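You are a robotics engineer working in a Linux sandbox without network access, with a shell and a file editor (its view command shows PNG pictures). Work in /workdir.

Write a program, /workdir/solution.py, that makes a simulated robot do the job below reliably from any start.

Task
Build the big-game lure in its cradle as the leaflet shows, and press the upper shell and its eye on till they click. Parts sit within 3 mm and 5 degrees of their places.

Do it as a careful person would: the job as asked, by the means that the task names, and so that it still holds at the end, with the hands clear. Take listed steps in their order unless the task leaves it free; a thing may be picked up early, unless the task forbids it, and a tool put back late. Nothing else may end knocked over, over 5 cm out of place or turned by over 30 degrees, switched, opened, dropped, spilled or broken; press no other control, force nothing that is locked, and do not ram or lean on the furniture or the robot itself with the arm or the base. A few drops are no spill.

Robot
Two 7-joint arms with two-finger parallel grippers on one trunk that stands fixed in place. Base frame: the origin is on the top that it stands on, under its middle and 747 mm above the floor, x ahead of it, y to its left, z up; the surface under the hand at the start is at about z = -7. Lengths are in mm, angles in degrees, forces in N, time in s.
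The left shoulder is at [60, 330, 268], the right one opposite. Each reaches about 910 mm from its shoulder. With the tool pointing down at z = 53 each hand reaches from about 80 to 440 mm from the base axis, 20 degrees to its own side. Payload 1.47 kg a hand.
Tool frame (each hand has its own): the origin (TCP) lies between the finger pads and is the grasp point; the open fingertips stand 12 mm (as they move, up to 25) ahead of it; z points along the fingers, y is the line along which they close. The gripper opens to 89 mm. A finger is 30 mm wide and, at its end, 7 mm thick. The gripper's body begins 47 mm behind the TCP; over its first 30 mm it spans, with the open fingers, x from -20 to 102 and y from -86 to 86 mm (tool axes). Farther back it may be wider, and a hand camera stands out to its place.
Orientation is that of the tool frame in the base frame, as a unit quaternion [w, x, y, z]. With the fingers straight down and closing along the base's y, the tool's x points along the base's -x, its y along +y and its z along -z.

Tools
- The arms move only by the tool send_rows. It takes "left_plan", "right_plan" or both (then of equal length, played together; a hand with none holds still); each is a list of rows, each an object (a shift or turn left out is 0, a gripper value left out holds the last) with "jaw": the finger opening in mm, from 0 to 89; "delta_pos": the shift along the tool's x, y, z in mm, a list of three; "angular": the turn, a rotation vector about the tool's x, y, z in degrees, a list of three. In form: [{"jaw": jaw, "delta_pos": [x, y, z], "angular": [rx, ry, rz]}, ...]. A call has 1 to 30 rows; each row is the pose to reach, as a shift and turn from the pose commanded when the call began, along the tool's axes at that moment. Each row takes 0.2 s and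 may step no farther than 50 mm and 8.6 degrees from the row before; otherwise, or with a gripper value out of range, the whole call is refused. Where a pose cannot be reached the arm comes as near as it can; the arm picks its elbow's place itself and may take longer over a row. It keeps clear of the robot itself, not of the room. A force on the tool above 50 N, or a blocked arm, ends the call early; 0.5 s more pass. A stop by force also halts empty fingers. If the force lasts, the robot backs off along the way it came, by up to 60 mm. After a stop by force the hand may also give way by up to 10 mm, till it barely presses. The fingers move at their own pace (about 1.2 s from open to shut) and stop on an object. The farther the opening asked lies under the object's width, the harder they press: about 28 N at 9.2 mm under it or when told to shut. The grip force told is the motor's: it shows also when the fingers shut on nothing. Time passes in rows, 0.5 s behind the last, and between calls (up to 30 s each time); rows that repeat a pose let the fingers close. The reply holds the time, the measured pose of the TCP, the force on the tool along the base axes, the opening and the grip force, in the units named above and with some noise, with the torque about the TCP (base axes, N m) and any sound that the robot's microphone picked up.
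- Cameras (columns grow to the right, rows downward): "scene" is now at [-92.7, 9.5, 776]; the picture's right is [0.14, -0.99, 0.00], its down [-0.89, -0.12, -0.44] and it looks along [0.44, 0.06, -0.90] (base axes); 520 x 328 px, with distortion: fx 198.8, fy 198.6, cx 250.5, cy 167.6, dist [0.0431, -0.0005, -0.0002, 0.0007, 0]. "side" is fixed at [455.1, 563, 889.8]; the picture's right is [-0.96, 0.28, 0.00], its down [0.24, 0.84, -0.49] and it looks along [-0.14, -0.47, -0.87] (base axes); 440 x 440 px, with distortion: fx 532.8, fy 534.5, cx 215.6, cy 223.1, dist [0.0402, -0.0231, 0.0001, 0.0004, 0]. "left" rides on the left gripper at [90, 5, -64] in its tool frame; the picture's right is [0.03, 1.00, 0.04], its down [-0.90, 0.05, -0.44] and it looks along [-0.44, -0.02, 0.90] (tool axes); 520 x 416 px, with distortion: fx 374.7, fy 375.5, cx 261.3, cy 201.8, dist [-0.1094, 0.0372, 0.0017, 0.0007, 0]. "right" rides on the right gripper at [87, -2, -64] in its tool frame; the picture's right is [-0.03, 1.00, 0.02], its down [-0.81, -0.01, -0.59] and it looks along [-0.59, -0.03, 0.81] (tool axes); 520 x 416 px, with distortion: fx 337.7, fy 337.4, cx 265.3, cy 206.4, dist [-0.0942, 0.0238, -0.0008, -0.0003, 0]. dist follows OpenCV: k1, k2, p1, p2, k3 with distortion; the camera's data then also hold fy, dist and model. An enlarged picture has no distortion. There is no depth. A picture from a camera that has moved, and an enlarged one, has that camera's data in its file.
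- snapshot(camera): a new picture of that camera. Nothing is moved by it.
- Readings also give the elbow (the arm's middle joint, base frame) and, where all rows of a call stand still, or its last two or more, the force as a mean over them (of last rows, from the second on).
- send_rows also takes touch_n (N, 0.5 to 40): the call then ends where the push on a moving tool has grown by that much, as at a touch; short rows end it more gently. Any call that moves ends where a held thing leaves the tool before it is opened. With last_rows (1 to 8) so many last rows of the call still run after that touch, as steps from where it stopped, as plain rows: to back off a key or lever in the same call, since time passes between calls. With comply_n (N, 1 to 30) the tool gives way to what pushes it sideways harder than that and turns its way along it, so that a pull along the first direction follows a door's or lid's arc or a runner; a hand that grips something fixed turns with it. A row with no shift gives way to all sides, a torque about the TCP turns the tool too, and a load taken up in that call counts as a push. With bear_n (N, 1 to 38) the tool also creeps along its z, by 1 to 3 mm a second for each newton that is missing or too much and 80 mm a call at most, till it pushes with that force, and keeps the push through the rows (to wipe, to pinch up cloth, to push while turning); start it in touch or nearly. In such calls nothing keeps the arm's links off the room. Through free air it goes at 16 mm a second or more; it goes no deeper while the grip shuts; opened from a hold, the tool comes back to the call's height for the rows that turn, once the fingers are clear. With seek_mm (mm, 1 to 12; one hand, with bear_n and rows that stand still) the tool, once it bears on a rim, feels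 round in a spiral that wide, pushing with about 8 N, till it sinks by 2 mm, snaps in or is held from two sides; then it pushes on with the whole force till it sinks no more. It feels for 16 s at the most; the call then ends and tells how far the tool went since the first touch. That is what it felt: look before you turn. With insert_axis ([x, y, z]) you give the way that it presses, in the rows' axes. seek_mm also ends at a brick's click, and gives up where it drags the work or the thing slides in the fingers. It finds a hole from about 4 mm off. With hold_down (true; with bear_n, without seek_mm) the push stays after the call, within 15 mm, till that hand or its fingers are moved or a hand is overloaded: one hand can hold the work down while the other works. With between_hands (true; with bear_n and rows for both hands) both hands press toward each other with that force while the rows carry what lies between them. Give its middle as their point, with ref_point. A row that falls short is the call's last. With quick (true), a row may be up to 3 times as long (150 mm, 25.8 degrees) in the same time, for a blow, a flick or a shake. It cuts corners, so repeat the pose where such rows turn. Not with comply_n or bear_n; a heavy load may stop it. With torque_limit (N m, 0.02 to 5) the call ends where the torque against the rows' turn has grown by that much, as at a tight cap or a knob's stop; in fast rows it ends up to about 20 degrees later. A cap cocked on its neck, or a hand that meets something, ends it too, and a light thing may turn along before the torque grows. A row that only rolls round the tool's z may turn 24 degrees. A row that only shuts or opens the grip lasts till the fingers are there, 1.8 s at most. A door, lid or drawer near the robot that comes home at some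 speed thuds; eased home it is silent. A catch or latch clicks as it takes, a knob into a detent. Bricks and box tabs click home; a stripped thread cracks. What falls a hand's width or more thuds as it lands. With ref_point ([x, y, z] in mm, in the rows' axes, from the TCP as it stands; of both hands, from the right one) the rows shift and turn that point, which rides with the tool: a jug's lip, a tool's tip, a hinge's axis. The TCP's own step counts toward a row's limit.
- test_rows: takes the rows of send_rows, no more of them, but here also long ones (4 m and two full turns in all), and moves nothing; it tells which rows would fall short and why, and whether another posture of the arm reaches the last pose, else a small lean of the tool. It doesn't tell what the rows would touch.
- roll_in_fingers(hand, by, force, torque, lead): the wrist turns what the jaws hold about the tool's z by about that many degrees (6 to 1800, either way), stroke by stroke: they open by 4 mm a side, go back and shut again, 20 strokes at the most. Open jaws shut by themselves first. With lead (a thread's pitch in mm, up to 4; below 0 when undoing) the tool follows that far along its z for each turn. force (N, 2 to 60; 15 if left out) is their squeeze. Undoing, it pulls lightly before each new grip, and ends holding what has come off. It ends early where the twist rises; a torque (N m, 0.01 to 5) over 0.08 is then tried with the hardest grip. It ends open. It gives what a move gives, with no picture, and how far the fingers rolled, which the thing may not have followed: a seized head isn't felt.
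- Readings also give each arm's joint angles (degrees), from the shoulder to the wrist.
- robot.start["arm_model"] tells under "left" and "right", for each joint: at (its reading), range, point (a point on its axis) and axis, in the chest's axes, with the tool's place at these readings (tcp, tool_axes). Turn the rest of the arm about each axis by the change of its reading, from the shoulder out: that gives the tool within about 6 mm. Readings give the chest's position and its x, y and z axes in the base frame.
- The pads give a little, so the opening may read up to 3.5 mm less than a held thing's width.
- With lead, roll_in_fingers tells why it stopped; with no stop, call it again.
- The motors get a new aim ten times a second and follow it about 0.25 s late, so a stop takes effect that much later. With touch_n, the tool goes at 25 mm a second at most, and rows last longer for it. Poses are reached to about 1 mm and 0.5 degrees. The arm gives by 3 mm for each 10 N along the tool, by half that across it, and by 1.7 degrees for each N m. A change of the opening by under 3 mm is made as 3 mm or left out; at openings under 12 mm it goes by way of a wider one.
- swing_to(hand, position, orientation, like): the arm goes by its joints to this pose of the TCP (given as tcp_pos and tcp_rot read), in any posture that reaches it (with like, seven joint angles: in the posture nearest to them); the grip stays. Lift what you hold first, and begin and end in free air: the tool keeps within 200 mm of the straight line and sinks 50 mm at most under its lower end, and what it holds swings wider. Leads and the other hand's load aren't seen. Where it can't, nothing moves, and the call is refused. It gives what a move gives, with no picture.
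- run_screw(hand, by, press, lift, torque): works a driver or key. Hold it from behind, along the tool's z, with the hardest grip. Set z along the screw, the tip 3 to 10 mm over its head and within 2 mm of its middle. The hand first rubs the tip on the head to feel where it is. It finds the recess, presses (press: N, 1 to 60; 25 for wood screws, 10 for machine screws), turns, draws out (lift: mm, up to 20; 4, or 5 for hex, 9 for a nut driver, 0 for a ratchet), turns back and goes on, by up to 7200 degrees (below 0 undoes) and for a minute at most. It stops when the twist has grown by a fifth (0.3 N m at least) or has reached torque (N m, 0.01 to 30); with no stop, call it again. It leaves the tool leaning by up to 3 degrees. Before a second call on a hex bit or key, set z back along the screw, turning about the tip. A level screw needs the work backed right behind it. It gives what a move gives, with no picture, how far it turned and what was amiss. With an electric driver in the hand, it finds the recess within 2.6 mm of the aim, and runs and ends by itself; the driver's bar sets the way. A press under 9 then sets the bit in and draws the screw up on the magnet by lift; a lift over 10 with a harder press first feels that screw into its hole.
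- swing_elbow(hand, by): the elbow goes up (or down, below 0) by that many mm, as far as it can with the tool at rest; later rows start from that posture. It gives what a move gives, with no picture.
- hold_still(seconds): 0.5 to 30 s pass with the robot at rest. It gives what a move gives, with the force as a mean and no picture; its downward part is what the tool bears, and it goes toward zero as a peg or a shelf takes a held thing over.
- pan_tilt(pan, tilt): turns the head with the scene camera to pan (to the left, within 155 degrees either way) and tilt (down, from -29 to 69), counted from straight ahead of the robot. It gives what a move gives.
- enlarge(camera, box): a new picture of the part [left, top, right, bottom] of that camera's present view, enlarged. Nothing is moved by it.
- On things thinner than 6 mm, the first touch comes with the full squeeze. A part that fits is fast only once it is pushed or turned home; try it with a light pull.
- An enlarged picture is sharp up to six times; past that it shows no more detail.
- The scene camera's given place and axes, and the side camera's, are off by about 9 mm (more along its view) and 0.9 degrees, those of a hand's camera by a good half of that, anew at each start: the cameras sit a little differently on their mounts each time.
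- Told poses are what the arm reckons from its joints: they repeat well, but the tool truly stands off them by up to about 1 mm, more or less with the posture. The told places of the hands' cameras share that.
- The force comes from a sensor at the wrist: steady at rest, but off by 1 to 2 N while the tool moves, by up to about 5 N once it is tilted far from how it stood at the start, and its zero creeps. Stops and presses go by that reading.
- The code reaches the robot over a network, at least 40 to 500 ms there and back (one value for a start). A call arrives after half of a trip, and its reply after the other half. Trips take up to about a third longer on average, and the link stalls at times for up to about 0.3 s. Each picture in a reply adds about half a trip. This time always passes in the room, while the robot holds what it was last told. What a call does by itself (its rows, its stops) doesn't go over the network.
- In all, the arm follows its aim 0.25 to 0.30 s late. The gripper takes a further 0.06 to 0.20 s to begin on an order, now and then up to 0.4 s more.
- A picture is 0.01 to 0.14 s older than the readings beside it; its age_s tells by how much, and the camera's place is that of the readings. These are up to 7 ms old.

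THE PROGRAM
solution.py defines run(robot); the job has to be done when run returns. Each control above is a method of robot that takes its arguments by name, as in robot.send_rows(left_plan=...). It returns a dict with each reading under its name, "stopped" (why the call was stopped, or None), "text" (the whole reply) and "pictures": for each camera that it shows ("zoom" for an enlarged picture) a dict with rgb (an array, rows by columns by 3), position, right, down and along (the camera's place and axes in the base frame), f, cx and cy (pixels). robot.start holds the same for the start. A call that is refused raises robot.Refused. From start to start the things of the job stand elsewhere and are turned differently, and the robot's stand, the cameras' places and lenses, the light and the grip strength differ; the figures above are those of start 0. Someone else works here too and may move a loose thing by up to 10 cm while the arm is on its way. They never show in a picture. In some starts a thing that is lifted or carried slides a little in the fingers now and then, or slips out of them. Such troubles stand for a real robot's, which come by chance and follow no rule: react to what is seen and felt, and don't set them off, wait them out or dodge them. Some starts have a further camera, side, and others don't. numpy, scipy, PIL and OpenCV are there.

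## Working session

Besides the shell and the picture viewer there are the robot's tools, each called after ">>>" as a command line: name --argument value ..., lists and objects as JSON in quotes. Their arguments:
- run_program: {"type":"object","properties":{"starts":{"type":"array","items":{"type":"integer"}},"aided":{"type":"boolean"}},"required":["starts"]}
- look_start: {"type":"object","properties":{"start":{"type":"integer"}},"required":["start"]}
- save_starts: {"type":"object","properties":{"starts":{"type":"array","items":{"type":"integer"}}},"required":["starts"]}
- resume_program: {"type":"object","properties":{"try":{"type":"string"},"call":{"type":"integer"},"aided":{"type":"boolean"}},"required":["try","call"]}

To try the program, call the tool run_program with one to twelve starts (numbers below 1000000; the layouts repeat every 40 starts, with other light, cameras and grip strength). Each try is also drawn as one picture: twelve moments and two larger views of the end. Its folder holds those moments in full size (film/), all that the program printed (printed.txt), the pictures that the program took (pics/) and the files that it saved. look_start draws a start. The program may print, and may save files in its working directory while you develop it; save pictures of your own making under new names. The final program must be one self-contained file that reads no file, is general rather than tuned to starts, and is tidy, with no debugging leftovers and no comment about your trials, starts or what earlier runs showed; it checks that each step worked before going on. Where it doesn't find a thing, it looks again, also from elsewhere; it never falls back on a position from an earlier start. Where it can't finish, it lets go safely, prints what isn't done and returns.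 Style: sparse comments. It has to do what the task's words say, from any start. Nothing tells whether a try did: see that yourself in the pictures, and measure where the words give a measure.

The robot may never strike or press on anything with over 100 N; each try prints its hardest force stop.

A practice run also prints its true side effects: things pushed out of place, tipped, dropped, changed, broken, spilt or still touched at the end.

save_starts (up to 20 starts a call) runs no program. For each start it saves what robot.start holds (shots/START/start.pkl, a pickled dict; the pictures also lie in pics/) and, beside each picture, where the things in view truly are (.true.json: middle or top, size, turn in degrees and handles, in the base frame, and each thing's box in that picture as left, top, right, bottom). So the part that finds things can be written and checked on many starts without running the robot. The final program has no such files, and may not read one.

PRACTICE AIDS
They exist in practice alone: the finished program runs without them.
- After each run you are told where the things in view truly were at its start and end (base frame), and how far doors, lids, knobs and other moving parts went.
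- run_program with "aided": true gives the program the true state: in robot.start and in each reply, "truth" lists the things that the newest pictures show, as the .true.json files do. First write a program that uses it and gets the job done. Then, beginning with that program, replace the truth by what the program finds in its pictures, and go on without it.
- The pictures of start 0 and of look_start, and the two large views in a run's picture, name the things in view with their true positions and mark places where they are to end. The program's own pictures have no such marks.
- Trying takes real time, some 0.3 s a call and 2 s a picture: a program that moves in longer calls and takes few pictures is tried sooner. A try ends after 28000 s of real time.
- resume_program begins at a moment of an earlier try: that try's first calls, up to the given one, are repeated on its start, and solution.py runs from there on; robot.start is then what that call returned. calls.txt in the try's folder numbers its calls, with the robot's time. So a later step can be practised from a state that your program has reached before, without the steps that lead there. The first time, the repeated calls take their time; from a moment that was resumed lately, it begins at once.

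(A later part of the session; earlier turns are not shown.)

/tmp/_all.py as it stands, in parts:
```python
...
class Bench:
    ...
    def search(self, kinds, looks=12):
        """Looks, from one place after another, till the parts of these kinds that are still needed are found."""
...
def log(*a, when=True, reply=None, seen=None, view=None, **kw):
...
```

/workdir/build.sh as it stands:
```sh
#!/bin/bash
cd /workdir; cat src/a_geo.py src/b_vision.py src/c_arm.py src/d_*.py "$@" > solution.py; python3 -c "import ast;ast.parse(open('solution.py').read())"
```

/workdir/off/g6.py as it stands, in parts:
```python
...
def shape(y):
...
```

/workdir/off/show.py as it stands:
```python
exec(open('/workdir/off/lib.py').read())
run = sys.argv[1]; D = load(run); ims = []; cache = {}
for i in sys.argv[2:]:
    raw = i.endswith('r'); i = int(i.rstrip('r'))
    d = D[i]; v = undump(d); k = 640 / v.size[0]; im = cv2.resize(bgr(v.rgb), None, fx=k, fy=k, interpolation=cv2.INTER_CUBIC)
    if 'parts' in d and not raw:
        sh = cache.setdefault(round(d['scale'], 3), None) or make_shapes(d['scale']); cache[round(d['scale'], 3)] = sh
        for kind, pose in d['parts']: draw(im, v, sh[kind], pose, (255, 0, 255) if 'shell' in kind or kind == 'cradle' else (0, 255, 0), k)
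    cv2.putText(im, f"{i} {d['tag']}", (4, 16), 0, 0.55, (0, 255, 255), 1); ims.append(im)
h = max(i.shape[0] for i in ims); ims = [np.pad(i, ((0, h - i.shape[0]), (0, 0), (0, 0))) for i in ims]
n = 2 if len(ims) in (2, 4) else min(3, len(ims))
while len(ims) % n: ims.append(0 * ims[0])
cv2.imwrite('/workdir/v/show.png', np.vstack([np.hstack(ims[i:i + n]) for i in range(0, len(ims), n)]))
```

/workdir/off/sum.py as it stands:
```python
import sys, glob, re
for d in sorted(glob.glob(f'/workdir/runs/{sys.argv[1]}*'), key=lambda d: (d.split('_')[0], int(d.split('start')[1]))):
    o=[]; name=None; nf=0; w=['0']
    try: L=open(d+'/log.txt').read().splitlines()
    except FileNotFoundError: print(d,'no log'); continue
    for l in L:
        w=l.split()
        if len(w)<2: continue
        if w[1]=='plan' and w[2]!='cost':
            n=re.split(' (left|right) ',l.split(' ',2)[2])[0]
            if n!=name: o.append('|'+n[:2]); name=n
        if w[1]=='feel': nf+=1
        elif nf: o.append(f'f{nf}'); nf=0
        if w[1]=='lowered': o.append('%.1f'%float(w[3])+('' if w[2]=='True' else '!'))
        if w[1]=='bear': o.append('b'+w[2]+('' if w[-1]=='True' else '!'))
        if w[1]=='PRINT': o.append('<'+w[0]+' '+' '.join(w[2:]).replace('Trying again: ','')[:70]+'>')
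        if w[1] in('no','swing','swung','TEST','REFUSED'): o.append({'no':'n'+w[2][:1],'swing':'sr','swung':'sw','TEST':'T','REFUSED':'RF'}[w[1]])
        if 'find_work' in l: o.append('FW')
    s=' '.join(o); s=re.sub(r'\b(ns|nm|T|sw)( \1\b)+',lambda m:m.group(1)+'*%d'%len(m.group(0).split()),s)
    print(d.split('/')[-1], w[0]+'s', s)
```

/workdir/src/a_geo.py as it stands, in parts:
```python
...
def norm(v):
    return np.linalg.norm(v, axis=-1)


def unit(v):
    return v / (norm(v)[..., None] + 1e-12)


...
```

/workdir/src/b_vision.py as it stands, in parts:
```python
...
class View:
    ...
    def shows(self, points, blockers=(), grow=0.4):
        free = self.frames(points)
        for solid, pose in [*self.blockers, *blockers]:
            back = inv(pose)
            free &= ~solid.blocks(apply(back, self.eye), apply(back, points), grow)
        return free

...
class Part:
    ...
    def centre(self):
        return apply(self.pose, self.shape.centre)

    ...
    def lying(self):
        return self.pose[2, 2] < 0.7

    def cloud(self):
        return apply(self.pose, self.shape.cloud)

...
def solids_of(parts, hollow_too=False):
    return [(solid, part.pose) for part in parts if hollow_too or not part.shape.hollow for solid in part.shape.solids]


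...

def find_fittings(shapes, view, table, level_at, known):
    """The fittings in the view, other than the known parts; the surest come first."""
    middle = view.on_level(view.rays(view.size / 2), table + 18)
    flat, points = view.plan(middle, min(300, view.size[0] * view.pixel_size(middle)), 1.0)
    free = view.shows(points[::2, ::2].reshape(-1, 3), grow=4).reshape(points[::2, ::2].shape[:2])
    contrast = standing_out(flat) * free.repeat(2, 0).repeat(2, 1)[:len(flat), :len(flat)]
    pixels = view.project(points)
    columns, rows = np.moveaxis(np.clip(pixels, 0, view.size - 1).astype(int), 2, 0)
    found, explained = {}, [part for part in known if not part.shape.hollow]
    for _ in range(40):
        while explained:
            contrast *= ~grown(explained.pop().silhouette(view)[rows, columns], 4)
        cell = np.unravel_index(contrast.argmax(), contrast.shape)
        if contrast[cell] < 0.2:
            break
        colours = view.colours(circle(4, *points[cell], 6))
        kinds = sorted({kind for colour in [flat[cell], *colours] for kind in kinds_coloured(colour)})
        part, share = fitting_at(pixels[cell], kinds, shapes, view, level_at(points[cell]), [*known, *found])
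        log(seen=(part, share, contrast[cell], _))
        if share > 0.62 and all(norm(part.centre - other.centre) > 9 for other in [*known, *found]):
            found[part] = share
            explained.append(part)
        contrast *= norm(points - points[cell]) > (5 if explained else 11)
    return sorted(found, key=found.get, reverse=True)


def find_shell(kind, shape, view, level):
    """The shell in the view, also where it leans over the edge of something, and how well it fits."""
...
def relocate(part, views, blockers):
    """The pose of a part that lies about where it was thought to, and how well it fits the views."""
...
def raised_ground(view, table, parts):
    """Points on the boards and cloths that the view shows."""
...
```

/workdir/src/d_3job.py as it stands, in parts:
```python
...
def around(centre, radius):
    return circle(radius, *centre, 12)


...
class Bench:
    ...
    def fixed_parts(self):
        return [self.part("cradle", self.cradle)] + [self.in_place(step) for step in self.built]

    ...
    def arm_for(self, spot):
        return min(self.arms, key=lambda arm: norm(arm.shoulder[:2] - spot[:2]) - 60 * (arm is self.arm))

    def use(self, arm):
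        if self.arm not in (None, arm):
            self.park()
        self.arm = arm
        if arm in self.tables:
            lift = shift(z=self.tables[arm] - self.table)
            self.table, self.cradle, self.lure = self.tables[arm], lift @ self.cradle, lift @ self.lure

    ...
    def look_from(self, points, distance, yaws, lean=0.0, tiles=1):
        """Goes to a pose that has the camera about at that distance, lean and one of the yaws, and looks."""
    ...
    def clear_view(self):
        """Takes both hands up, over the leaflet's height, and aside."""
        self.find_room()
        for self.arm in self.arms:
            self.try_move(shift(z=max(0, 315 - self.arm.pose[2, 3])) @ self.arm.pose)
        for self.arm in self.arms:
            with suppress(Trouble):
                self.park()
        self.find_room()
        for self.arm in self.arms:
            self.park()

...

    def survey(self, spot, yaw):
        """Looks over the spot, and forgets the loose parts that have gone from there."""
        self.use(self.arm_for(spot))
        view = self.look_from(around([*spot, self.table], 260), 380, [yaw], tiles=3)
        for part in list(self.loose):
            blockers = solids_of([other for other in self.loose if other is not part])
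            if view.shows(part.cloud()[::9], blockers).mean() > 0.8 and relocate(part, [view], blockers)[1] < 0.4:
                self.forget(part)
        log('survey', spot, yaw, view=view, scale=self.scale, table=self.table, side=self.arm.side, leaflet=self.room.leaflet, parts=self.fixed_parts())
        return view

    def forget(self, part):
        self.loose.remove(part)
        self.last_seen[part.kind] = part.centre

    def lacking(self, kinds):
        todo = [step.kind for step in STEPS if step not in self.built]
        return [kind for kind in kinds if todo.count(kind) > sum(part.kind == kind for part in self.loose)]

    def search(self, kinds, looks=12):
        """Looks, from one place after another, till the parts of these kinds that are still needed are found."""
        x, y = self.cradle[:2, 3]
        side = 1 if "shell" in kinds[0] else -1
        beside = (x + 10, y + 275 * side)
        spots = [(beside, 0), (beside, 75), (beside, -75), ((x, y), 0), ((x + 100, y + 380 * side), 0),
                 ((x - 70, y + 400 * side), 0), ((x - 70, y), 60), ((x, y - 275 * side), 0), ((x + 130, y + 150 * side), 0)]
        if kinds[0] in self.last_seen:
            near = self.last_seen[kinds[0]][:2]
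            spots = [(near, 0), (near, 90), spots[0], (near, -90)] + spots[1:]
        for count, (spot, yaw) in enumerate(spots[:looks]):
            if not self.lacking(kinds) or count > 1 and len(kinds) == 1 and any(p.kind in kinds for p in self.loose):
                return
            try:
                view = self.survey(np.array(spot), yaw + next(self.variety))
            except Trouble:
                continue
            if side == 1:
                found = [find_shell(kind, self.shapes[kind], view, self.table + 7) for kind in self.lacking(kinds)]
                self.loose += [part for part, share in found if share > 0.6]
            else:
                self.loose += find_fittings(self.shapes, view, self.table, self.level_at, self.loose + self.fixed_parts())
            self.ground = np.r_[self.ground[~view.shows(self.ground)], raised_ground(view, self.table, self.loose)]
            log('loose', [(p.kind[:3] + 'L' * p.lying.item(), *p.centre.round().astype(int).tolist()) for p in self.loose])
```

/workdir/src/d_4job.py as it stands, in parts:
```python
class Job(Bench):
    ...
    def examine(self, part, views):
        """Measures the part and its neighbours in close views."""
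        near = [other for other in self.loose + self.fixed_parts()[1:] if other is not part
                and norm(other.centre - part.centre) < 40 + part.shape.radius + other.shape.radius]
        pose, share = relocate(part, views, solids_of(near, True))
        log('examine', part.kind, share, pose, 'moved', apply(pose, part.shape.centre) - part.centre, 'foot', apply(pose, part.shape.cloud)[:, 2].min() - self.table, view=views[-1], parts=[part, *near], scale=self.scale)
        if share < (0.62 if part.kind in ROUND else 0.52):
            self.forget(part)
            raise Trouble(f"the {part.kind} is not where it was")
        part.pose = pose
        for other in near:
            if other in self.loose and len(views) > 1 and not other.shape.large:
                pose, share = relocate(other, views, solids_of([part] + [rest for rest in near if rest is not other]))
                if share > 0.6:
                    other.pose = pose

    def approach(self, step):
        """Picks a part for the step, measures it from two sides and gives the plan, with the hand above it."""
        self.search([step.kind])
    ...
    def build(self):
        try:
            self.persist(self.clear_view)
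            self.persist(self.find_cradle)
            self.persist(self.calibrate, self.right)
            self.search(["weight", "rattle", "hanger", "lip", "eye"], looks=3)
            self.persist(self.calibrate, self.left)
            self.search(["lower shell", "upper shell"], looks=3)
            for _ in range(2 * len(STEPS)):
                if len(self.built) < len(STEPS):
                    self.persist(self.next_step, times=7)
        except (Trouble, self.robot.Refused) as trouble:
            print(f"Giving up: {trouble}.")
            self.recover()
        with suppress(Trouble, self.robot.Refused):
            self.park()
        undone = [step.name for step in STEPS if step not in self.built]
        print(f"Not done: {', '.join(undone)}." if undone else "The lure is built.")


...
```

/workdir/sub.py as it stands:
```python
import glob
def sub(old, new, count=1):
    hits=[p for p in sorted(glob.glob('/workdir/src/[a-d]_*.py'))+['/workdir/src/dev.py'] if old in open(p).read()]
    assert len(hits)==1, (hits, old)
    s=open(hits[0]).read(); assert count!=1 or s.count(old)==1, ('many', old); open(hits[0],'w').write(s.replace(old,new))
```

```bash
cd /workdir && sed -n '96,102p' runs/016_start9/log.txt | cut -c1-600; grep -m2 loose runs/016_start9/log.txt | cut -c1-500; python3 off/show.py 016_start9 40 41 42r 43r
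```

```text
755 bear 1.47 [-9.7 16.7 37.3] True
762 plan eye right 2.86 tool [307.52 -416.95 36.14|179.8 0.1 29.7] grip [0.00 0.00 25.45|180.0 0.0 0.0] put [181.77 -48.15 74.92|180.0 0.0 70.8]
765   view 40 examine eye 0.98 [309.82 -415.25 14.01|-0.7 1.0 -0.3] moved [2.37 1.81 3.32] foot 14.38
768   view 41 examine eye 0.00 [309.82 -415.25 14.01|-0.7 1.0 -0.3] moved [0. 0. 0.] foot 14.38
768 PRINT Trying again: the eye is not where it was.
772   view 42 survey [ 309.88 -415.21] 20
772 loose [('han', 418, -337, 20), ('rat', 331, -383, 20), ('rat', 380, -208, 12), ('wei', 252, -320, 10), ('wei', 285, -326, 16), ('wei', 314, -412, 18), ('wei', 414, -264, 12), ('weiL', 523, -148, 12), ('wei', 293, -326, 24), ('hanL', 310, -278, 9)]
72 loose [('eye', 308, -417, 14), ('han', 418, -337, 18), ('rat', 330, -384, 19), ('rat', 380, -208, 12), ('han', 378, -359, 17), ('han', 346, -301, 17), ('wei', 252, -320, 10), ('lip', 414, -362, 18), ('wei', 285, -326, 16), ('wei', 314, -412, 18)]
148 loose [('eye', 308, -417, 14), ('han', 418, -337, 18), ('rat', 330, -384, 19), ('rat', 380, -208, 12), ('han', 378, -359, 17), ('han', 346, -301, 17), ('wei', 252, -320, 10), ('lip', 414, -362, 18), ('wei', 285, -326, 16), ('wei', 314, -412, 18), ('low', 169, 155, 16), ('upp', 291, 256, 15)]
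```

View /workdir/v/show.png

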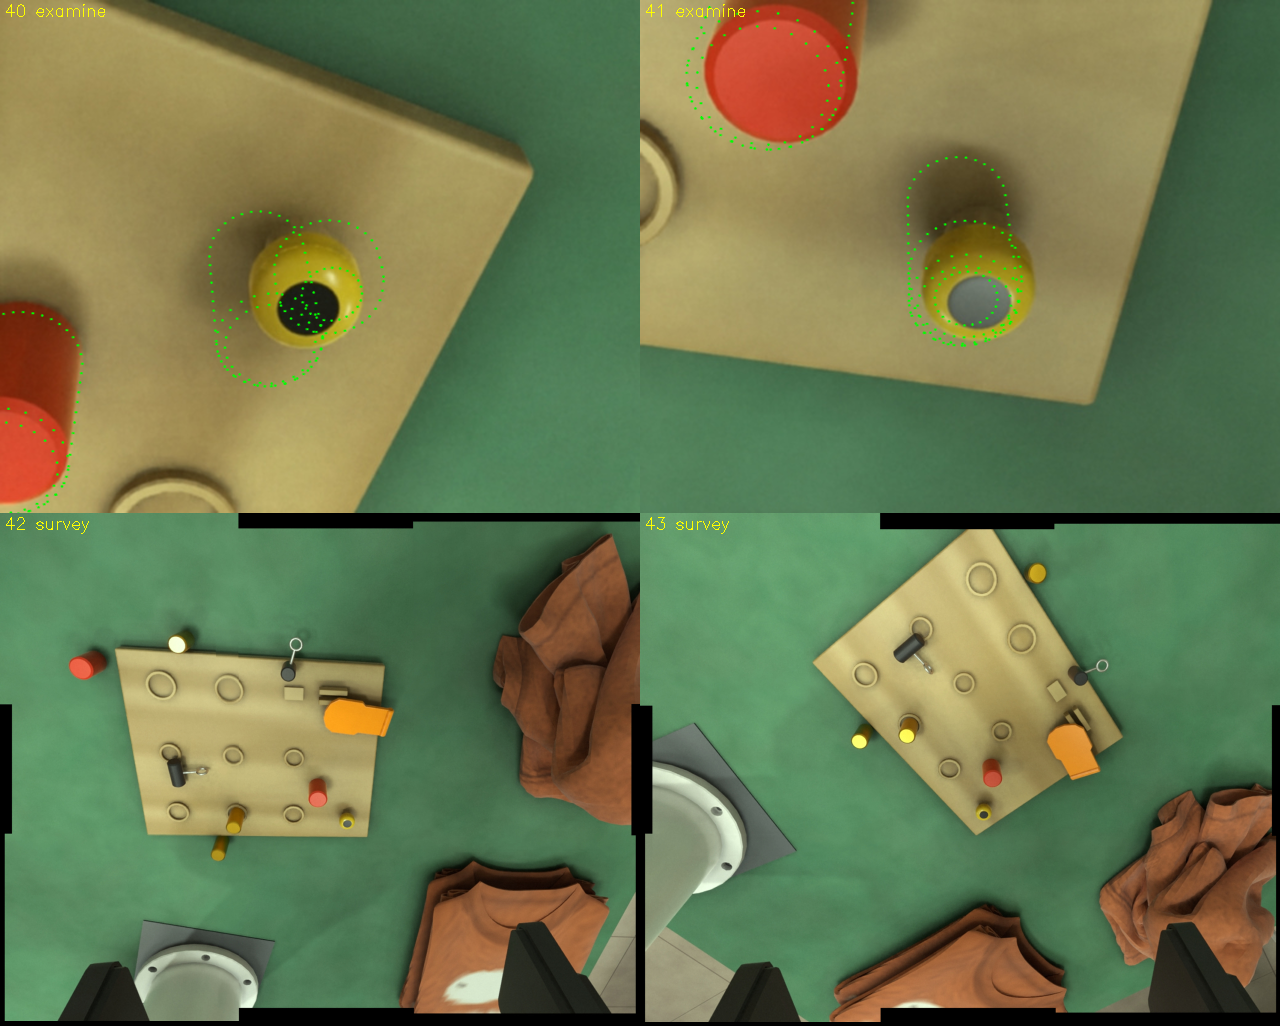

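```bash
cd /workdir && cp -r src bak/src_016 && cat > /tmp/e.py <<'EOF'
from sub import sub
sub('''def find_fittings(shapes, view, table, level_at, known):
    """The fittings in the view, other than the known parts; the surest come first."""''',
'''def coincide(part, other, view):
    """Whether the two parts are two readings of one thing in the view."""
    apart = part.centre - other.centre
    return norm(apart) < 25 and norm(np.cross(apart, unit(part.centre - view.eye))) < 10


def find_fittings(shapes, view, table, level_at, known):
    """The fittings in the view, other than the known parts, each with how well it fits."""''')
sub('''        if share > 0.62 and all(norm(part.centre - other.centre) > 9 for other in [*known, *found]):
            found[part] = share
            explained.append(part)
        contrast *= norm(points - points[cell]) > (5 if explained else 11)
    return sorted(found, key=found.get, reverse=True)''',
'''        if share > 0.62 and not any(coincide(part, other, view) for other in [*known, *found]):
            found[part] = share
            explained.append(part)
        contrast *= norm(points - points[cell]) > (5 if explained else 11)
    return found''')
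sub('''    def survey(self, spot, yaw):
        """Looks over the spot, and forgets the loose parts that have gone from there."""
        self.use(self.arm_for(spot))
        view = self.look_from(around([*spot, self.table], 260), 380, [yaw], tiles=3)
        for part in list(self.loose):
            blockers = solids_of([other for other in self.loose if other is not part])
            if view.shows(part.cloud()[::9], blockers).mean() > 0.8 and relocate(part, [view], blockers)[1] < 0.4:
                self.forget(part)
        log('survey', spot, yaw, view=view, scale=self.scale, table=self.table, side=self.arm.side, leaflet=self.room.leaflet, parts=self.fixed_parts())
        return view
''', '''    def take_stock(self, view, found):
        """Joins the parts found in the view with those known; of each thing the best reading stays."""
        known = list(self.loose)
        for part in known:
            blockers = solids_of([other for other in known if not coincide(part, other, view)], True)
            found[part] = 0.5
            if view.shows(part.cloud()[::9], blockers).mean() > 0.8:
                pose, found[part] = relocate(part, [view], blockers)
                part.pose = pose if found[part] > 0.62 else part.pose
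        self.loose = []
        for part in sorted(found, key=found.get, reverse=True):
            if found[part] < 0.45:
                self.last_seen[part.kind] = part.centre
            elif not any(coincide(part, other, view) for other in self.loose):
                self.loose.append(part)

    def survey(self, spot, yaw, kinds):
        self.use(self.arm_for(spot))
        view = self.look_from(around([*spot, self.table], 260), 380, [yaw], tiles=3)
        log('survey', spot, yaw, view=view, scale=self.scale, table=self.table, side=self.arm.side, leaflet=self.room.leaflet, parts=self.fixed_parts())
        if "shell" in kinds[0]:
            found = [find_shell(kind, self.shapes[kind], view, self.table + 7) for kind in self.lacking(kinds)]
            self.take_stock(view, {part: share for part, share in found if share > 0.6})
        else:
            known = [part for part in self.loose if part.shape.large] + self.fixed_parts()
            self.take_stock(view, find_fittings(self.shapes, view, self.table, self.level_at, known))
        self.ground = np.r_[self.ground[~view.shows(self.ground)], raised_ground(view, self.table, self.loose)]
        log('loose', [(p.kind[:3] + 'L' * p.lying.item(), *p.centre.round().astype(int).tolist()) for p in self.loose])
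''')
sub('''            try:
                view = self.survey(np.array(spot), yaw + next(self.variety))
            except Trouble:
                continue
            if side == 1:
                found = [find_shell(kind, self.shapes[kind], view, self.table + 7) for kind in self.lacking(kinds)]
                self.loose += [part for part, share in found if share > 0.6]
            else:
                self.loose += find_fittings(self.shapes, view, self.table, self.level_at, self.loose + self.fixed_parts())
            self.ground = np.r_[self.ground[~view.shows(self.ground)], raised_ground(view, self.table, self.loose)]
            log('loose', [(p.kind[:3] + 'L' * p.lying.item(), *p.centre.round().astype(int).tolist()) for p in self.loose])
''', '''            with suppress(Trouble):
                self.survey(np.array(spot), yaw + next(self.variety), kinds)
''')
EOF
python3 /tmp/e.py 2>&1 || PYTHONPATH=/workdir python3 /tmp/e.py; tail -22 src/d_3job.py; cat off/t_det.py
```

```text
        self.loose.remove(part)
        self.last_seen[part.kind] = part.centre

    def lacking(self, kinds):
        todo = [step.kind for step in STEPS if step not in self.built]
        return [kind for kind in kinds if todo.count(kind) > sum(part.kind == kind for part in self.loose)]

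    def search(self, kinds, looks=12):
        """Looks, from one place after another, till the parts of these kinds that are still needed are found."""
        x, y = self.cradle[:2, 3]
        side = 1 if "shell" in kinds[0] else -1
        beside = (x + 10, y + 275 * side)
        spots = [(beside, 0), (beside, 75), (beside, -75), ((x, y), 0), ((x + 100, y + 380 * side), 0),
                 ((x - 70, y + 400 * side), 0), ((x - 70, y), 60), ((x, y - 275 * side), 0), ((x + 130, y + 150 * side), 0)]
        if kinds[0] in self.last_seen:
            near = self.last_seen[kinds[0]][:2]
            spots = [(near, 0), (near, 90), spots[0], (near, -90)] + spots[1:]
        for count, (spot, yaw) in enumerate(spots[:looks]):
            if not self.lacking(kinds) or count > 1 and len(kinds) == 1 and any(p.kind in kinds for p in self.loose):
                return
            with suppress(Trouble):
                self.survey(np.array(spot), yaw + next(self.variety), kinds)
exec(open('/workdir/off/lib.py').read())
NAMES = {'brass weight': 'weight', 'lure rattle': 'rattle', 'hook hanger': 'hanger', 'diving lip': 'lip', 'lure eye': 'eye', 'lower lure shell': 'lower shell', 'upper lure shell': 'upper shell'}
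SIDE = sys.argv[1]; COL = {}
LEAF = Solid(np.r_[grid((-3, 195), (-235, 235), [-20, 0]), grid([130], (-235, 235), [270])])
for f in sorted(sum((glob.glob(f'runs/{a}/dump.pkl') for a in sys.argv[2:]), [])):
    st = int(f.split('start')[1].split('/')[0]); TT = [t for t in truth(st)['things'] if t['name'] in NAMES]
    for d in pickle.load(open(f, 'rb')):
        if d['tag'] != 'survey' or d['side'] != SIDE: continue
        v = undump(d); S = make_shapes(d['scale']); t0 = time.time(); v.blockers.append((LEAF, d['leaflet'])); SEEN.clear()
        if d['side'] == 'right':
            found = find_fittings(S, v, d['table'] + 6, [])
        else:
            found = []
            for k in ('lower shell', 'upper shell'):
                p, m = find_shell(k, S[k], v, d['table'] + 7); p.merit = m; found.append(p); SEEN.append(p)
        o = []; used = set()
        for p in SEEN:
            c = apply(p.pose, [10, 0, 12]) if p.kind == 'hanger' else p.centre
            cand = [(norm(np.array(t['centre'])[:2] - c[:2]), i) for i, t in enumerate(TT) if NAMES[t['name']] == p.kind]
            e, i = min(cand) if cand else (99, -1)
            if e < 8: used.add(i); COL.setdefault(p.kind, []).append(np.r_[p.colour, p.contrast] if 'shell' not in p.kind else np.ones(5))
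            if e < 8 or p.merit > 0.55:
                o.append(f"{p.kind[:3]}{'L' if p.lying else ''}{'' if e < 8 else '!FALSE'}:{p.merit:.2f}/{e:.0f}" + (f"/{wrap(heading(p.pose[:3,0]) - TT[i]['yaw']):.0f}" if p.kind[:3] in 'han lip low upp' else '') + (f"/t{angle_between(p.pose[:3,2],UP):.0f}:{TT[i]['tilt']}" if 'shell' in p.kind else ''))
        miss = [NAMES[t['name']] for i, t in enumerate(TT) if i not in used and ('shell' in t['name']) == (d['side'] == 'left')]
        print(st, len(found), ' '.join(o), 'MISS' if miss else '', miss or '', f'{time.time() - t0:.0f}s', len(SEEN))
for k, c in COL.items():
    c = np.array(c); r, g, b = (c[:, :3] + 3).T
    print(k, 'g/r', np.percentile(g / r, [0, 50, 100]), 'b/g', np.percentile(b / g, [0, 50, 100]), 'g', np.percentile(g, [0, 50, 100]), '(g-b)/r', ((g - b) / r).max().round(2), 'contrast', c[:, 3].min().round(2), c[:, 4].max())
```

```bash
cd /workdir && cat > /tmp/e.py <<'EOF'
from sub import sub
sub('''        pose, share = relocate(part, views, solids_of(near, True))
        log('examine',''', '''        fixed = [other for other in near if other not in self.loose]
        pose, share = max((relocate(part, views, solids_of(group, True)) for group in (near, fixed)), key=lambda entry: entry[1])
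        log('examine',''')
sub('''                pose, share = relocate(other, views, solids_of([part] + [rest for rest in near if rest is not other]))
                if share > 0.6:
                    other.pose = pose
''', '''                pose, share = relocate(other, views, solids_of([part] + [rest for rest in near if rest is not other]))
                if share > 0.6:
                    other.pose = pose
                if coincide(part, other, views[-1]) and not part.shape.large:
                    self.forget(other)
''')
sub('''    def search(self, kinds, looks=12):''', '''    def search(self, kinds, fewest=0, most=12):''')
sub('''        for count, (spot, yaw) in enumerate(spots[:looks]):
            if not self.lacking(kinds) or count > 1 and len(kinds) == 1 and any(p.kind in kinds for p in self.loose):
                return''', '''        for count, (spot, yaw) in enumerate(spots[:most]):
            one_will_do = count > 1 and len(kinds) == 1 and any(part.kind in kinds for part in self.loose)
            if count >= fewest and (one_will_do or not self.lacking(kinds)):
                return''')
sub('''"lip", "eye"], looks=3)''', '''"lip", "eye"], 2, 4)''')
sub('''"upper shell"], looks=3)''', '''"upper shell"], 1, 3)''')
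EOF
python3 /tmp/e.py && ./build.sh src/dev.py
```

```text
(no output)
```

>>> run_program --starts '[25,35,19,2,26,31,12,17,1,3,28,32]' --aided true

```text
start 25: the simulator could not run this start; take another

start 35: the program did not end by itself; ended at 175 s after 123 calls; force stops 0; side effects: none; picture: runs/017_start35/film.png
truly, at the start (base frame, mm): lure cradle middle [258.0, -1.0, 16.0], turned -41.0 degrees; lower lure shell middle [307.0, 252.0, 21.0], turned -77.0 degrees; brass weight middle [330.0, -223.0, 16.0], turned 115.0 degrees; brass weight middle [383.0, -210.0, 22.0], turned 103.0 degrees; brass weight middle [259.0, -341.0, 22.0], turned 143.0 degrees; lure rattle middle [402.0, -297.0, 7.0], turned 84.0 degrees; lure rattle middle [399.0, -266.0, 8.0], turned 78.0 degrees; hook hanger middle [285.0, -167.0, 21.0], turned 86.0 degrees; hook hanger middle [383.0, -237.0, 21.0], turned 30.0 degrees; hook hanger middle [238.0, -258.0, 21.0], turned -147.0 degrees; diving lip middle [330.0, -314.0, 26.0], turned -96.0 degrees; upper lure shell middle [383.0, 275.0, 19.0], turned 86.0 degrees; lure eye middle [235.0, -328.0, 21.0], turned -99.0 degrees; lure leaflet middle [602.0, 72.0, 132.0], turned -93.0 degrees; lure fittings board middle [299.0, -265.0, 10.0], turned -99.0 degrees; orange t-shirt middle [333.0, -554.0, 31.0], its own corners (two of the hem, then the upper outer ends) [[330.0, -633.0, 1.0], [328.0, -561.0, 0.0], [436.0, -515.0, 0.0], [251.0, -601.0, 0.0]], the middle of its top edge [364.0, -473.0, 4.0], 21% lying open
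truly, at the end (base frame, mm): lure cradle middle [258.0, -1.0, 16.0], turned -41.0 degrees; lower lure shell middle [307.0, 252.0, 21.0], turned -77.0 degrees; brass weight middle [330.0, -223.0, 16.0], turned 115.0 degrees; brass weight middle [383.0, -210.0, 22.0], turned 103.0 degrees; brass weight middle [259.0, -341.0, 22.0], turned 143.0 degrees; lure rattle middle [402.0, -297.0, 7.0], turned 84.0 degrees; lure rattle middle [399.0, -266.0, 8.0], turned 78.0 degrees; hook hanger middle [285.0, -167.0, 21.0], turned 86.0 degrees; hook hanger middle [383.0, -237.0, 21.0], turned 30.0 degrees; hook hanger middle [238.0, -258.0, 21.0], turned -147.0 degrees; diving lip middle [330.0, -314.0, 26.0], turned -96.0 degrees; upper lure shell middle [383.0, 275.0, 19.0], turned 86.0 degrees; lure eye middle [235.0, -328.0, 21.0], turned -99.0 degrees; lure body board middle [359.0, 270.0, 3.0], turned -77.0 degrees; orange t-shirt middle [333.0, -554.0, 31.0], its own corners (two of the hem, then the upper outer ends) [[330.0, -633.0, 1.0], [328.0, -561.0, 0.0], [436.0, -515.0, 0.0], [251.0, -601.0, 0.0]], the middle of its top edge [364.0, -473.0, 4.0], 21% lying open; lure leaflet middle [602.0, 72.0, 132.0], turned -93.0 degrees

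start 19: the simulator could not run this start; take another

start 2: the simulator could not run this start; take another

start 26: the program ran to its end; ended at 684 s after 508 calls; force stops 0; side effects: none; picture: runs/017_start26/film.png
truly, at the start (base frame, mm): lure cradle middle [280.0, 18.0, 6.0], turned -88.0 degrees; lower lure shell middle [188.0, 355.0, 12.0], turned -91.0 degrees; brass weight middle [266.0, -251.0, 12.0], turned -107.0 degrees; brass weight middle [240.0, -297.0, 12.0], turned -154.0 degrees; brass weight middle [313.0, -385.0, 12.0], turned -73.0 degrees; lure rattle middle [367.0, -181.0, 3.0], turned -56.0 degrees; lure rattle middle [276.0, -169.0, 3.0], turned -47.0 degrees; hook hanger middle [221.0, -251.0, 13.0], turned 161.0 degrees; hook hanger middle [187.0, -370.0, 11.0], turned -150.0 degrees; hook hanger middle [270.0, -354.0, 11.0], turned -6.0 degrees; diving lip middle [336.0, -316.0, 16.0], turned -97.0 degrees; upper lure shell middle [325.0, 329.0, 10.0], turned -97.0 degrees; lure eye middle [221.0, -357.0, 10.0], turned -99.0 degrees; lure leaflet middle [541.0, 14.0, 123.0], turned -90.0 degrees; orange t-shirt middle [355.0, -560.0, 22.0], its own corners (two of the hem, then the upper outer ends) [[360.0, -639.0, -8.0], [350.0, -567.0, -9.0], [452.0, -510.0, -9.0], [278.0, -616.0, -9.0]], the middle of its top edge [376.0, -476.0, -5.0], 21% lying open; lure fittings board middle [291.0, -289.0, -1.0], turned -99.0 degrees
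truly, at the end (base frame, mm): lure cradle middle [280.0, 18.0, 6.0], turned -88.0 degrees; lower lure shell middle [289.0, 20.0, 23.0], turned -87.0 degrees; brass weight middle [277.0, 45.0, 27.0], turned -171.0 degrees; brass weight middle [276.0, 21.0, 27.0], turned 104.0 degrees; brass weight middle [279.0, 70.0, 27.0], turned -3.0 degrees; lure rattle middle [301.0, -24.0, 27.0], turned -29.0 degrees; lure rattle middle [302.0, 6.0, 27.0], turned -85.0 degrees; hook hanger middle [265.0, -10.0, 26.0], turned -176.0 degrees; hook hanger middle [284.0, 123.0, 26.0], turned 92.0 degrees; hook hanger middle [293.0, -84.0, 26.0], turned -87.0 degrees; diving lip middle [267.0, -63.0, 28.0], turned -138.0 degrees; upper lure shell middle [289.0, 20.0, 38.0], turned -87.0 degrees; lure eye middle [295.0, -61.0, 49.0], turned 90.0 degrees; orange t-shirt middle [355.0, -560.0, 22.0], its own corners (two of the hem, then the upper outer ends) [[360.0, -639.0, -8.0], [350.0, -567.0, -9.0], [452.0, -510.0, -9.0], [278.0, -616.0, -9.0]], the middle of its top edge [376.0, -476.0, -5.0], 21% lying open; lure body board middle [274.0, 307.0, -5.0], turned -85.0 degrees; lure fittings board middle [291.0, -289.0, -1.0], turned -99.0 degrees
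The lure is built.

start 31: the program ran to its end; ended at 623 s after 479 calls; force stops 0; side effects: none; picture: runs/017_start31/film.png
truly, at the start (base frame, mm): lure cradle middle [226.0, -94.0, 11.0], turned 157.0 degrees; lower lure shell middle [247.0, 195.0, 16.0], turned 83.0 degrees; brass weight middle [245.0, -376.0, 18.0], turned 64.0 degrees; brass weight middle [177.0, -236.0, 8.0], turned 175.0 degrees; brass weight middle [311.0, -264.0, 18.0], turned -169.0 degrees; lure rattle middle [279.0, -313.0, 18.0], turned -34.0 degrees; lure rattle middle [159.0, -293.0, 18.0], turned -125.0 degrees; hook hanger middle [243.0, -308.0, 17.0], turned 172.0 degrees; hook hanger middle [243.0, -337.0, 17.0], turned 134.0 degrees; hook hanger middle [215.0, -424.0, 17.0], turned 44.0 degrees; diving lip middle [277.0, -410.0, 22.0], turned -97.0 degrees; upper lure shell middle [317.0, 143.0, 15.0], turned 70.0 degrees; lure eye middle [160.0, -423.0, 18.0], turned -97.0 degrees; lure leaflet middle [563.0, 8.0, 129.0], turned -113.0 degrees; folded orange t-shirt middle [-28.0, -576.0, 27.0], turned -100.0 degrees; orange t-shirt middle [240.0, -639.0, 28.0], its own corners (two of the hem, then the upper outer ends) [[230.0, -717.0, -3.0], [235.0, -645.0, -3.0], [346.0, -609.0, -3.0], [155.0, -678.0, -3.0]], the middle of its top edge [278.0, -561.0, 1.0], 21% lying open
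truly, at the end (base frame, mm): lure cradle middle [226.0, -94.0, 11.0], turned 157.0 degrees; lower lure shell middle [224.0, -101.0, 26.0], turned 157.0 degrees; brass weight middle [251.0, -101.0, 30.0], turned -131.0 degrees; brass weight middle [231.0, -91.0, 30.0], turned 144.0 degrees; brass weight middle [270.0, -113.0, 30.0], turned -126.0 degrees; lure rattle middle [208.0, -107.0, 30.0], turned -4.0 degrees; lure rattle middle [159.0, -293.0, 18.0], turned -125.0 degrees; hook hanger middle [243.0, -308.0, 17.0], turned 172.0 degrees; hook hanger middle [243.0, -337.0, 17.0], turned 134.0 degrees; hook hanger middle [215.0, -424.0, 17.0], turned 44.0 degrees; diving lip middle [277.0, -410.0, 22.0], turned -97.0 degrees; upper lure shell middle [317.0, 143.0, 15.0], turned 70.0 degrees; lure eye middle [160.0, -423.0, 18.0], turned -97.0 degrees; lure fittings board middle [225.0, -353.0, 6.0], turned -97.0 degrees; lure body board middle [296.0, 215.0, 0.0], turned -97.0 degrees; orange t-shirt middle [240.0, -639.0, 28.0], its own corners (two of the hem, then the upper outer ends) [[230.0, -717.0, -3.0], [235.0, -645.0, -3.0], [346.0, -609.0, -3.0], [155.0, -678.0, -3.0]], the middle of its top edge [278.0, -561.0, 1.0], 21% lying open
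Trying again: there is no way to take the rattle.
Trying again: there is no way to take the rattle.
Trying again: there is no way to take the rattle.
Trying again: there is no way to take the rattle.
Trying again: there is no way to take the rattle.
Trying again: there is no way to take the rattle.
Giving up: there is no way to take the rattle.
Not done: rattle at 44 mm, hanger at 91 mm, hanger at 28 mm, hanger at -91 mm, lip, upper shell, eye.

start 12: the program ran to its end; ended at 705 s after 528 calls; force stops 0; side effects: none; picture: runs/017_start12/film.png
truly, at the start (base frame, mm): lure cradle middle [269.0, -56.0, 13.0], turned -6.0 degrees; lower lure shell middle [308.0, 345.0, 19.0], turned -92.0 degrees; brass weight middle [290.0, -233.0, 18.0], turned -147.0 degrees; brass weight middle [246.0, -261.0, 18.0], turned 17.0 degrees; brass weight middle [272.0, -290.0, 18.0], turned 154.0 degrees; lure rattle middle [239.0, -320.0, 19.0], turned -98.0 degrees; lure rattle middle [268.0, -204.0, 18.0], turned -161.0 degrees; hook hanger middle [207.0, -275.0, 8.0], turned -105.0 degrees; hook hanger middle [371.0, -311.0, 20.0], turned 25.0 degrees; hook hanger middle [294.0, -334.0, 17.0], turned 62.0 degrees; diving lip middle [341.0, -349.0, 22.0], turned -69.0 degrees; upper lure shell middle [212.0, 279.0, 17.0], turned -92.0 degrees; lure eye middle [260.0, -375.0, 17.0], turned -85.0 degrees; lure leaflet middle [540.0, -18.0, 129.0], turned -86.0 degrees; lure fittings board middle [307.0, -293.0, 6.0], turned -85.0 degrees; orange t-shirt middle [398.0, -565.0, 28.0], its own corners (two of the hem, then the upper outer ends) [[410.0, -643.0, -2.0], [394.0, -572.0, -2.0], [491.0, -506.0, -3.0], [327.0, -627.0, -3.0]], the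 middle of its top edge [412.0, -480.0, 1.0], 21% lying open
truly, at the end (base frame, mm): lure cradle middle [269.0, -56.0, 13.0], turned -6.0 degrees; lower lure shell middle [271.0, -48.0, 29.0], turned -6.0 degrees; brass weight middle [220.0, -49.0, 33.0], turned -109.0 degrees; brass weight middle [268.0, -61.0, 33.0], turned -27.0 degrees; brass weight middle [244.0, -56.0, 33.0], turned 180.0 degrees; lure rattle middle [317.0, -43.0, 33.0], turned 17.0 degrees; lure rattle middle [287.0, -37.0, 33.0], turned -135.0 degrees; hook hanger middle [168.0, -36.0, 32.0], turned 174.0 degrees; hook hanger middle [374.0, -60.0, 32.0], turned -6.0 degrees; hook hanger middle [297.0, -76.0, 32.0], turned -98.0 degrees; diving lip middle [350.0, -83.0, 34.0], turned -57.0 degrees; upper lure shell middle [271.0, -48.0, 45.0], turned -6.0 degrees; lure eye middle [353.0, -54.0, 55.0], turned -49.0 degrees; orange t-shirt middle [398.0, -565.0, 28.0], its own corners (two of the hem, then the upper outer ends) [[410.0, -643.0, -2.0], [394.0, -572.0, -2.0], [491.0, -506.0, -3.0], [327.0, -627.0, -3.0]], the middle of its top edge [412.0, -480.0, 1.0], 21% lying open; lure body board middle [244.0, 268.0, 1.0], turned -86.0 degrees; folded orange t-shirt middle [122.0, -579.0, 27.0], turned -83.0 degrees
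The lure is built.

start 17: the simulator could not run this start; take another

start 1: the simulator could not run this start; take another

start 3: the program ran to its end; ended at 758 s after 542 calls; force stops 0; side effects: none; picture: runs/017_start3/film.png
truly, at the start (base frame, mm): lure cradle middle [248.0, -82.0, 6.0], turned 3.0 degrees; lower lure shell middle [396.0, 213.0, 12.0], turned -113.0 degrees; brass weight middle [268.0, -445.0, 13.0], turned -30.0 degrees; brass weight middle [311.0, -418.0, 13.0], turned 40.0 degrees; brass weight middle [226.0, -302.0, 13.0], turned -94.0 degrees; lure rattle middle [262.0, -245.0, 13.0], turned -2.0 degrees; lure rattle middle [171.0, -292.0, 3.0], turned 50.0 degrees; hook hanger middle [321.0, -363.0, 12.0], turned -15.0 degrees; hook hanger middle [224.0, -423.0, 12.0], turned -111.0 degrees; hook hanger middle [316.0, -256.0, 12.0], turned 105.0 degrees; diving lip middle [294.0, -403.0, 17.0], turned -105.0 degrees; upper lure shell middle [287.0, 271.0, 10.0], turned 67.0 degrees; lure eye middle [184.0, -402.0, 13.0], turned -105.0 degrees; lure leaflet middle [554.0, -58.0, 124.0], turned -105.0 degrees; folded orange t-shirt middle [16.0, -587.0, 22.0], turned -96.0 degrees; folded orange t-shirt middle [26.0, -585.0, 1.0], turned -98.0 degrees
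truly, at the end (base frame, mm): lure cradle middle [248.0, -82.0, 6.0], turned 3.0 degrees; lower lure shell middle [249.0, -74.0, 22.0], turned 3.0 degrees; brass weight middle [203.0, -83.0, 25.0], turned 17.0 degrees; brass weight middle [225.0, -85.0, 25.0], turned 74.0 degrees; brass weight middle [248.0, -86.0, 25.0], turned 37.0 degrees; lure rattle middle [262.0, -62.0, 25.0], turned 31.0 degrees; lure rattle middle [290.0, -63.0, 25.0], turned 29.0 degrees; hook hanger middle [276.0, -96.0, 24.0], turned -88.0 degrees; hook hanger middle [153.0, -79.0, 24.0], turned -177.0 degrees; hook hanger middle [345.0, -70.0, 24.0], turned 3.0 degrees; diving lip middle [326.0, -95.0, 26.0], turned -49.0 degrees; upper lure shell middle [249.0, -74.0, 36.0], turned 3.0 degrees; lure eye middle [324.0, -68.0, 46.0], turned 15.0 degrees; orange t-shirt middle [288.0, -633.0, 23.0], its own corners (two of the hem, then the upper outer ends) [[283.0, -712.0, -8.0], [283.0, -640.0, -8.0], [391.0, -596.0, -8.0], [205.0, -678.0, -8.0]], the middle of its top edge [320.0, -553.0, -4.0], 21% lying open; lure fittings board middle [256.0, -339.0, 1.0], turned -105.0 degrees; lure body board middle [334.0, 228.0, -4.0], turned -105.0 degrees
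The lure is built.

start 28: the program ran to its end; ended at 224 s after 297 calls; force stops 0; side effects: none; picture: runs/017_start28/film.png
truly, at the start (base frame, mm): lure cradle middle [281.0, -13.0, 9.0], turned -153.0 degrees; lower lure shell middle [206.0, 325.0, 15.0], turned 87.0 degrees; brass weight middle [263.0, -141.0, 6.0], turned 30.0 degrees; brass weight middle [335.0, -229.0, 14.0], turned -134.0 degrees; brass weight middle [335.0, -182.0, 14.0], turned 160.0 degrees; lure rattle middle [373.0, -167.0, 14.0], turned 79.0 degrees; lure rattle middle [299.0, -135.0, 6.0], turned -73.0 degrees; hook hanger middle [340.0, -286.0, 13.0], turned 130.0 degrees; hook hanger middle [372.0, -120.0, 5.0], turned 60.0 degrees; hook hanger middle [335.0, -352.0, 5.0], turned -127.0 degrees; diving lip middle [378.0, -286.0, 18.0], turned -83.0 degrees; upper lure shell middle [330.0, 323.0, 13.0], turned 39.0 degrees; lure eye middle [275.0, -324.0, 12.0], turned -83.0 degrees; orange t-shirt middle [430.0, -512.0, 24.0], its own corners (two of the hem, then the upper outer ends) [[445.0, -590.0, -6.0], [426.0, -520.0, -6.0], [521.0, -451.0, -7.0], [361.0, -577.0, -7.0]], the middle of its top edge [441.0, -427.0, -3.0], 21% lying open; lure leaflet middle [583.0, 67.0, 125.0], turned -86.0 degrees; folded orange t-shirt middle [155.0, -536.0, 24.0], turned -81.0 degrees
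truly, at the end (base frame, mm): lure cradle middle [281.0, -13.0, 9.0], turned -153.0 degrees; lower lure shell middle [206.0, 325.0, 15.0], turned 87.0 degrees; brass weight middle [263.0, -141.0, 6.0], turned 30.0 degrees; brass weight middle [335.0, -229.0, 14.0], turned -134.0 degrees; brass weight middle [335.0, -182.0, 14.0], turned 160.0 degrees; lure rattle middle [373.0, -167.0, 14.0], turned 79.0 degrees; lure rattle middle [299.0, -135.0, 6.0], turned -73.0 degrees; hook hanger middle [340.0, -286.0, 13.0], turned 130.0 degrees; hook hanger middle [372.0, -120.0, 5.0], turned 60.0 degrees; hook hanger middle [335.0, -352.0, 5.0], turned -127.0 degrees; diving lip middle [378.0, -286.0, 18.0], turned -83.0 degrees; upper lure shell middle [330.0, 323.0, 13.0], turned 39.0 degrees; lure eye middle [275.0, -324.0, 12.0], turned -83.0 degrees; folded orange t-shirt middle [155.0, -536.0, 24.0], turned -81.0 degrees; lure body board middle [244.0, 321.0, -3.0], turned -78.0 degrees; orange t-shirt middle [430.0, -512.0, 24.0], its own corners (two of the hem, then the upper outer ends) [[445.0, -590.0, -6.0], [426.0, -520.0, -6.0], [521.0, -451.0, -7.0], [361.0, -577.0, -7.0]], the middle of its top edge [441.0, -427.0, -3.0], 21% lying open
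Trying again: there is no way to take the lower shell.
Trying again: there is no way to take the lower shell.
Trying again: there is no way to take the lower shell.
Trying again: there is no way to take the lower shell.
Trying again: there is no way to take the lower shell.
Trying again: there is no way to take the lower shell.
Giving up: there is no way to take the lower shell.
Not done: lower shell, weight at -50 mm, weight at -26 mm, weight at -2 mm, rattle at 14 mm, rattle at 44 mm, hanger at 91 mm, hanger at 28 mm, hanger at -91 mm, lip, upper shell, eye.

start 32: the simulator could not run this start; take another
```

```bash
cd /workdir; free -g; python3 off/sum.py 017; ls runs/017_start35 runs/017_start25; tail -5 runs/017_start35/printed.txt; tail -3 runs/017_start35/log.txt | cut -c1-250; tail -3 runs/017_start35/calls.txt | cut -c1-200; df -h /workdir /tmp | cat; du -sh runs
```

```text
               total        used        free      shared  buff/cache   available
Mem:               3           0           3           0           0           3
Swap:              0           0           0
017_start1 843s |lo -0.4 |we -0.4 |we -0.2 T*5 |we T*2 -0.2 -0.4 |ra -0.3 |ra 0.1 |ha 7.5 f3 0.1 |ha 0.2 |ha -0.2 |li 0.6 |up 6.4
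017_start2 685s sw*2 |lo sr nm -0.6 |we -0.1 |we -0.7 |we -0.4 |ra -0.9 |ra 8.9 f3 -0.6 |ha 7.1 f4 2.0 f1 -0.1 |ha 7.9 f18 8.4 f11 3.9 f4 0.1 |ha 2.9 f3 -0.2 |li -0.6 |up 10.2 f9 9.1
017_start3 758s |lo 0.3 |we -0.6 |we -0.1 |we -0.6 |ra -0.3 |ra -0.3 |ha 7.6 f3 -0.1 |ha 0.4 |ha sw sr nm 2.1 f5 1.1 |li 12.0 f9 -0.8 |up 1.3 b1.42 |ey 1.5 b0.90 <758 The lure is built.>
017_start12 704s |lo -0.1 |we 0.3 |we -0.5 |we 0.1 |ra -0.1 |ra 10.5 f2 0.1 |ha 0.7 |ha 0.3 T |ha 3.2 f2 0.1 |li 12.9 f1 -0.5 |up 10.5 f11 1.0 b1.10 |ey 1.3 b1.29 <704 The lure is built.>
017_start17 792s |lo 0.5 |we -0.3 |we -0.8 T*9 |we T sr nm T sr nm <324 the weight is not where it was.> T*9 sr nm T 0.4 -0.7 |ra -0.4 |ra -0.7 |ha 2.3 f3 -0.3 |ha 2.2 f1 -0.3 T |ha 1.6 |li -0.7 |up 1.2 b1.18 |ey 1.0
017_start19 746s T sr nm T sr nm T sr nm T sr nm T sr nm T sr nm |lo <218 the part slipped out of the fingers.> ns nm 0.5 |we -0.6 |we -0.5 |we -0.4 |ra 9.2 f3 -0.5 |ra <450 the fingers missed the rattle.> 9.6 f2 -0.8 |ha 0.1 |ha -0.8 |ha 7.9 f1 2.5 f1 1.3 |li 13.0 f4 -0.2 T*12 |up ns nm ns nm ns nm sw*2 9.6
017_start25 657s T sr nm T sr nm T sr nm T sr nm T sr nm T sr nm T sr nm T |lo T sr nm T sr nm T sr nm T sr nm -0.1 |we -0.0 |we -0.5 |we <368 the fingers met something above the weight.> <423 the fingers met something above the weight.> <479 the fingers met something above the weight.> <534 the fingers met something above the weight.> <590 the fingers met something above the weight.> <646 the fingers met something above the weight.>
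017_start26 684s sw |lo 0.3 |we 0.1 |we -0.2 |we 0.0 |ra 10.5 f4 0.5 |ra -0.0 |ha 0.1 |ha 0.7 |ha 0.5 |li 0.2 |up 12.6 f1 0.9 b0.79 |ey 2.0 b0.94 <684 The lure is built.>
017_start28 224s T*24 <175 there is no way to take the lower shell.> T*24 <192 there is no way to take the lower shell.> T*24 <197 there is no way to take the lower shell.> T*24 <202 there is no way to take the lower shell.> T*24 <207 there is no way to take the lower shell.> T*24 <212 there is no way to take the lower shell.> T*24 <218 Giving up: there is no way to take the lower shell.> <224 Not done: lower shell, weight at -50 mm, weight at -26 mm, weight at ->
017_start31 623s |lo -0.3 T sr nm |we 0.2 |we -0.3 |we -0.2 |ra -0.3 |ra T*13 <494 there is no way to take the rattle.> T*24 <509 there is no way to take the rattle.> T*24 <527 there is no way to take the rattle.> T*15 <548 there is no way to take the rattle.> T*24 <574 there is no way to take the rattle.> T*24 <595 there is no way to take the rattle.> T*24 <616 Giving up: there is no way to take the rattle.> <623 Not done: rattle at 44 mm, hanger at 91 mm, hanger at 28 mm, hanger at>
017_start32 702s |lo <253 the part slipped out of the fingers.> -0.1 |we <349 the part slipped out of the fingers.> -0.3 |we -0.1 |we <520 the weight is not where it was.> sw -0.4 -0.5 |ra
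017_start35 173s 
runs/017_start25:
log.txt
pics
printed.txt
solution.py

runs/017_start35:
calls.txt
film
film.png
log.txt
pics
printed.txt
solution.py
99 loose [('eye', 233, -331, 17), ('weiL', 329, -223, 14), ('han', 284, -179, 19), ('ratL', 401, -297, 8), ('ratL', 399, -266, 8), ('han', 246, -253, 19), ('wei', 257, -342, 21), ('wei', 383, -211, 20), ('lip', 329, -317, 23), ('han', 373, -244, 19)]
164 calibrated [-1.40 -4.47 2.05|0.1 0.3 0.4] [263.47 5.38 20.31|0.0 0.0 -41.1] 1.05 0.25
173   view 3 survey [273.47 280.38] 20
121 174.4 s enlarge
122 174.5 s enlarge
123 174.7 s enlarge
Filesystem      Size  Used Avail Use% Mounted on
/dev/vda        252G  4.0G   78G   5% /
/dev/vda        252G  4.0G   78G   5% /
2.4G	runs
```

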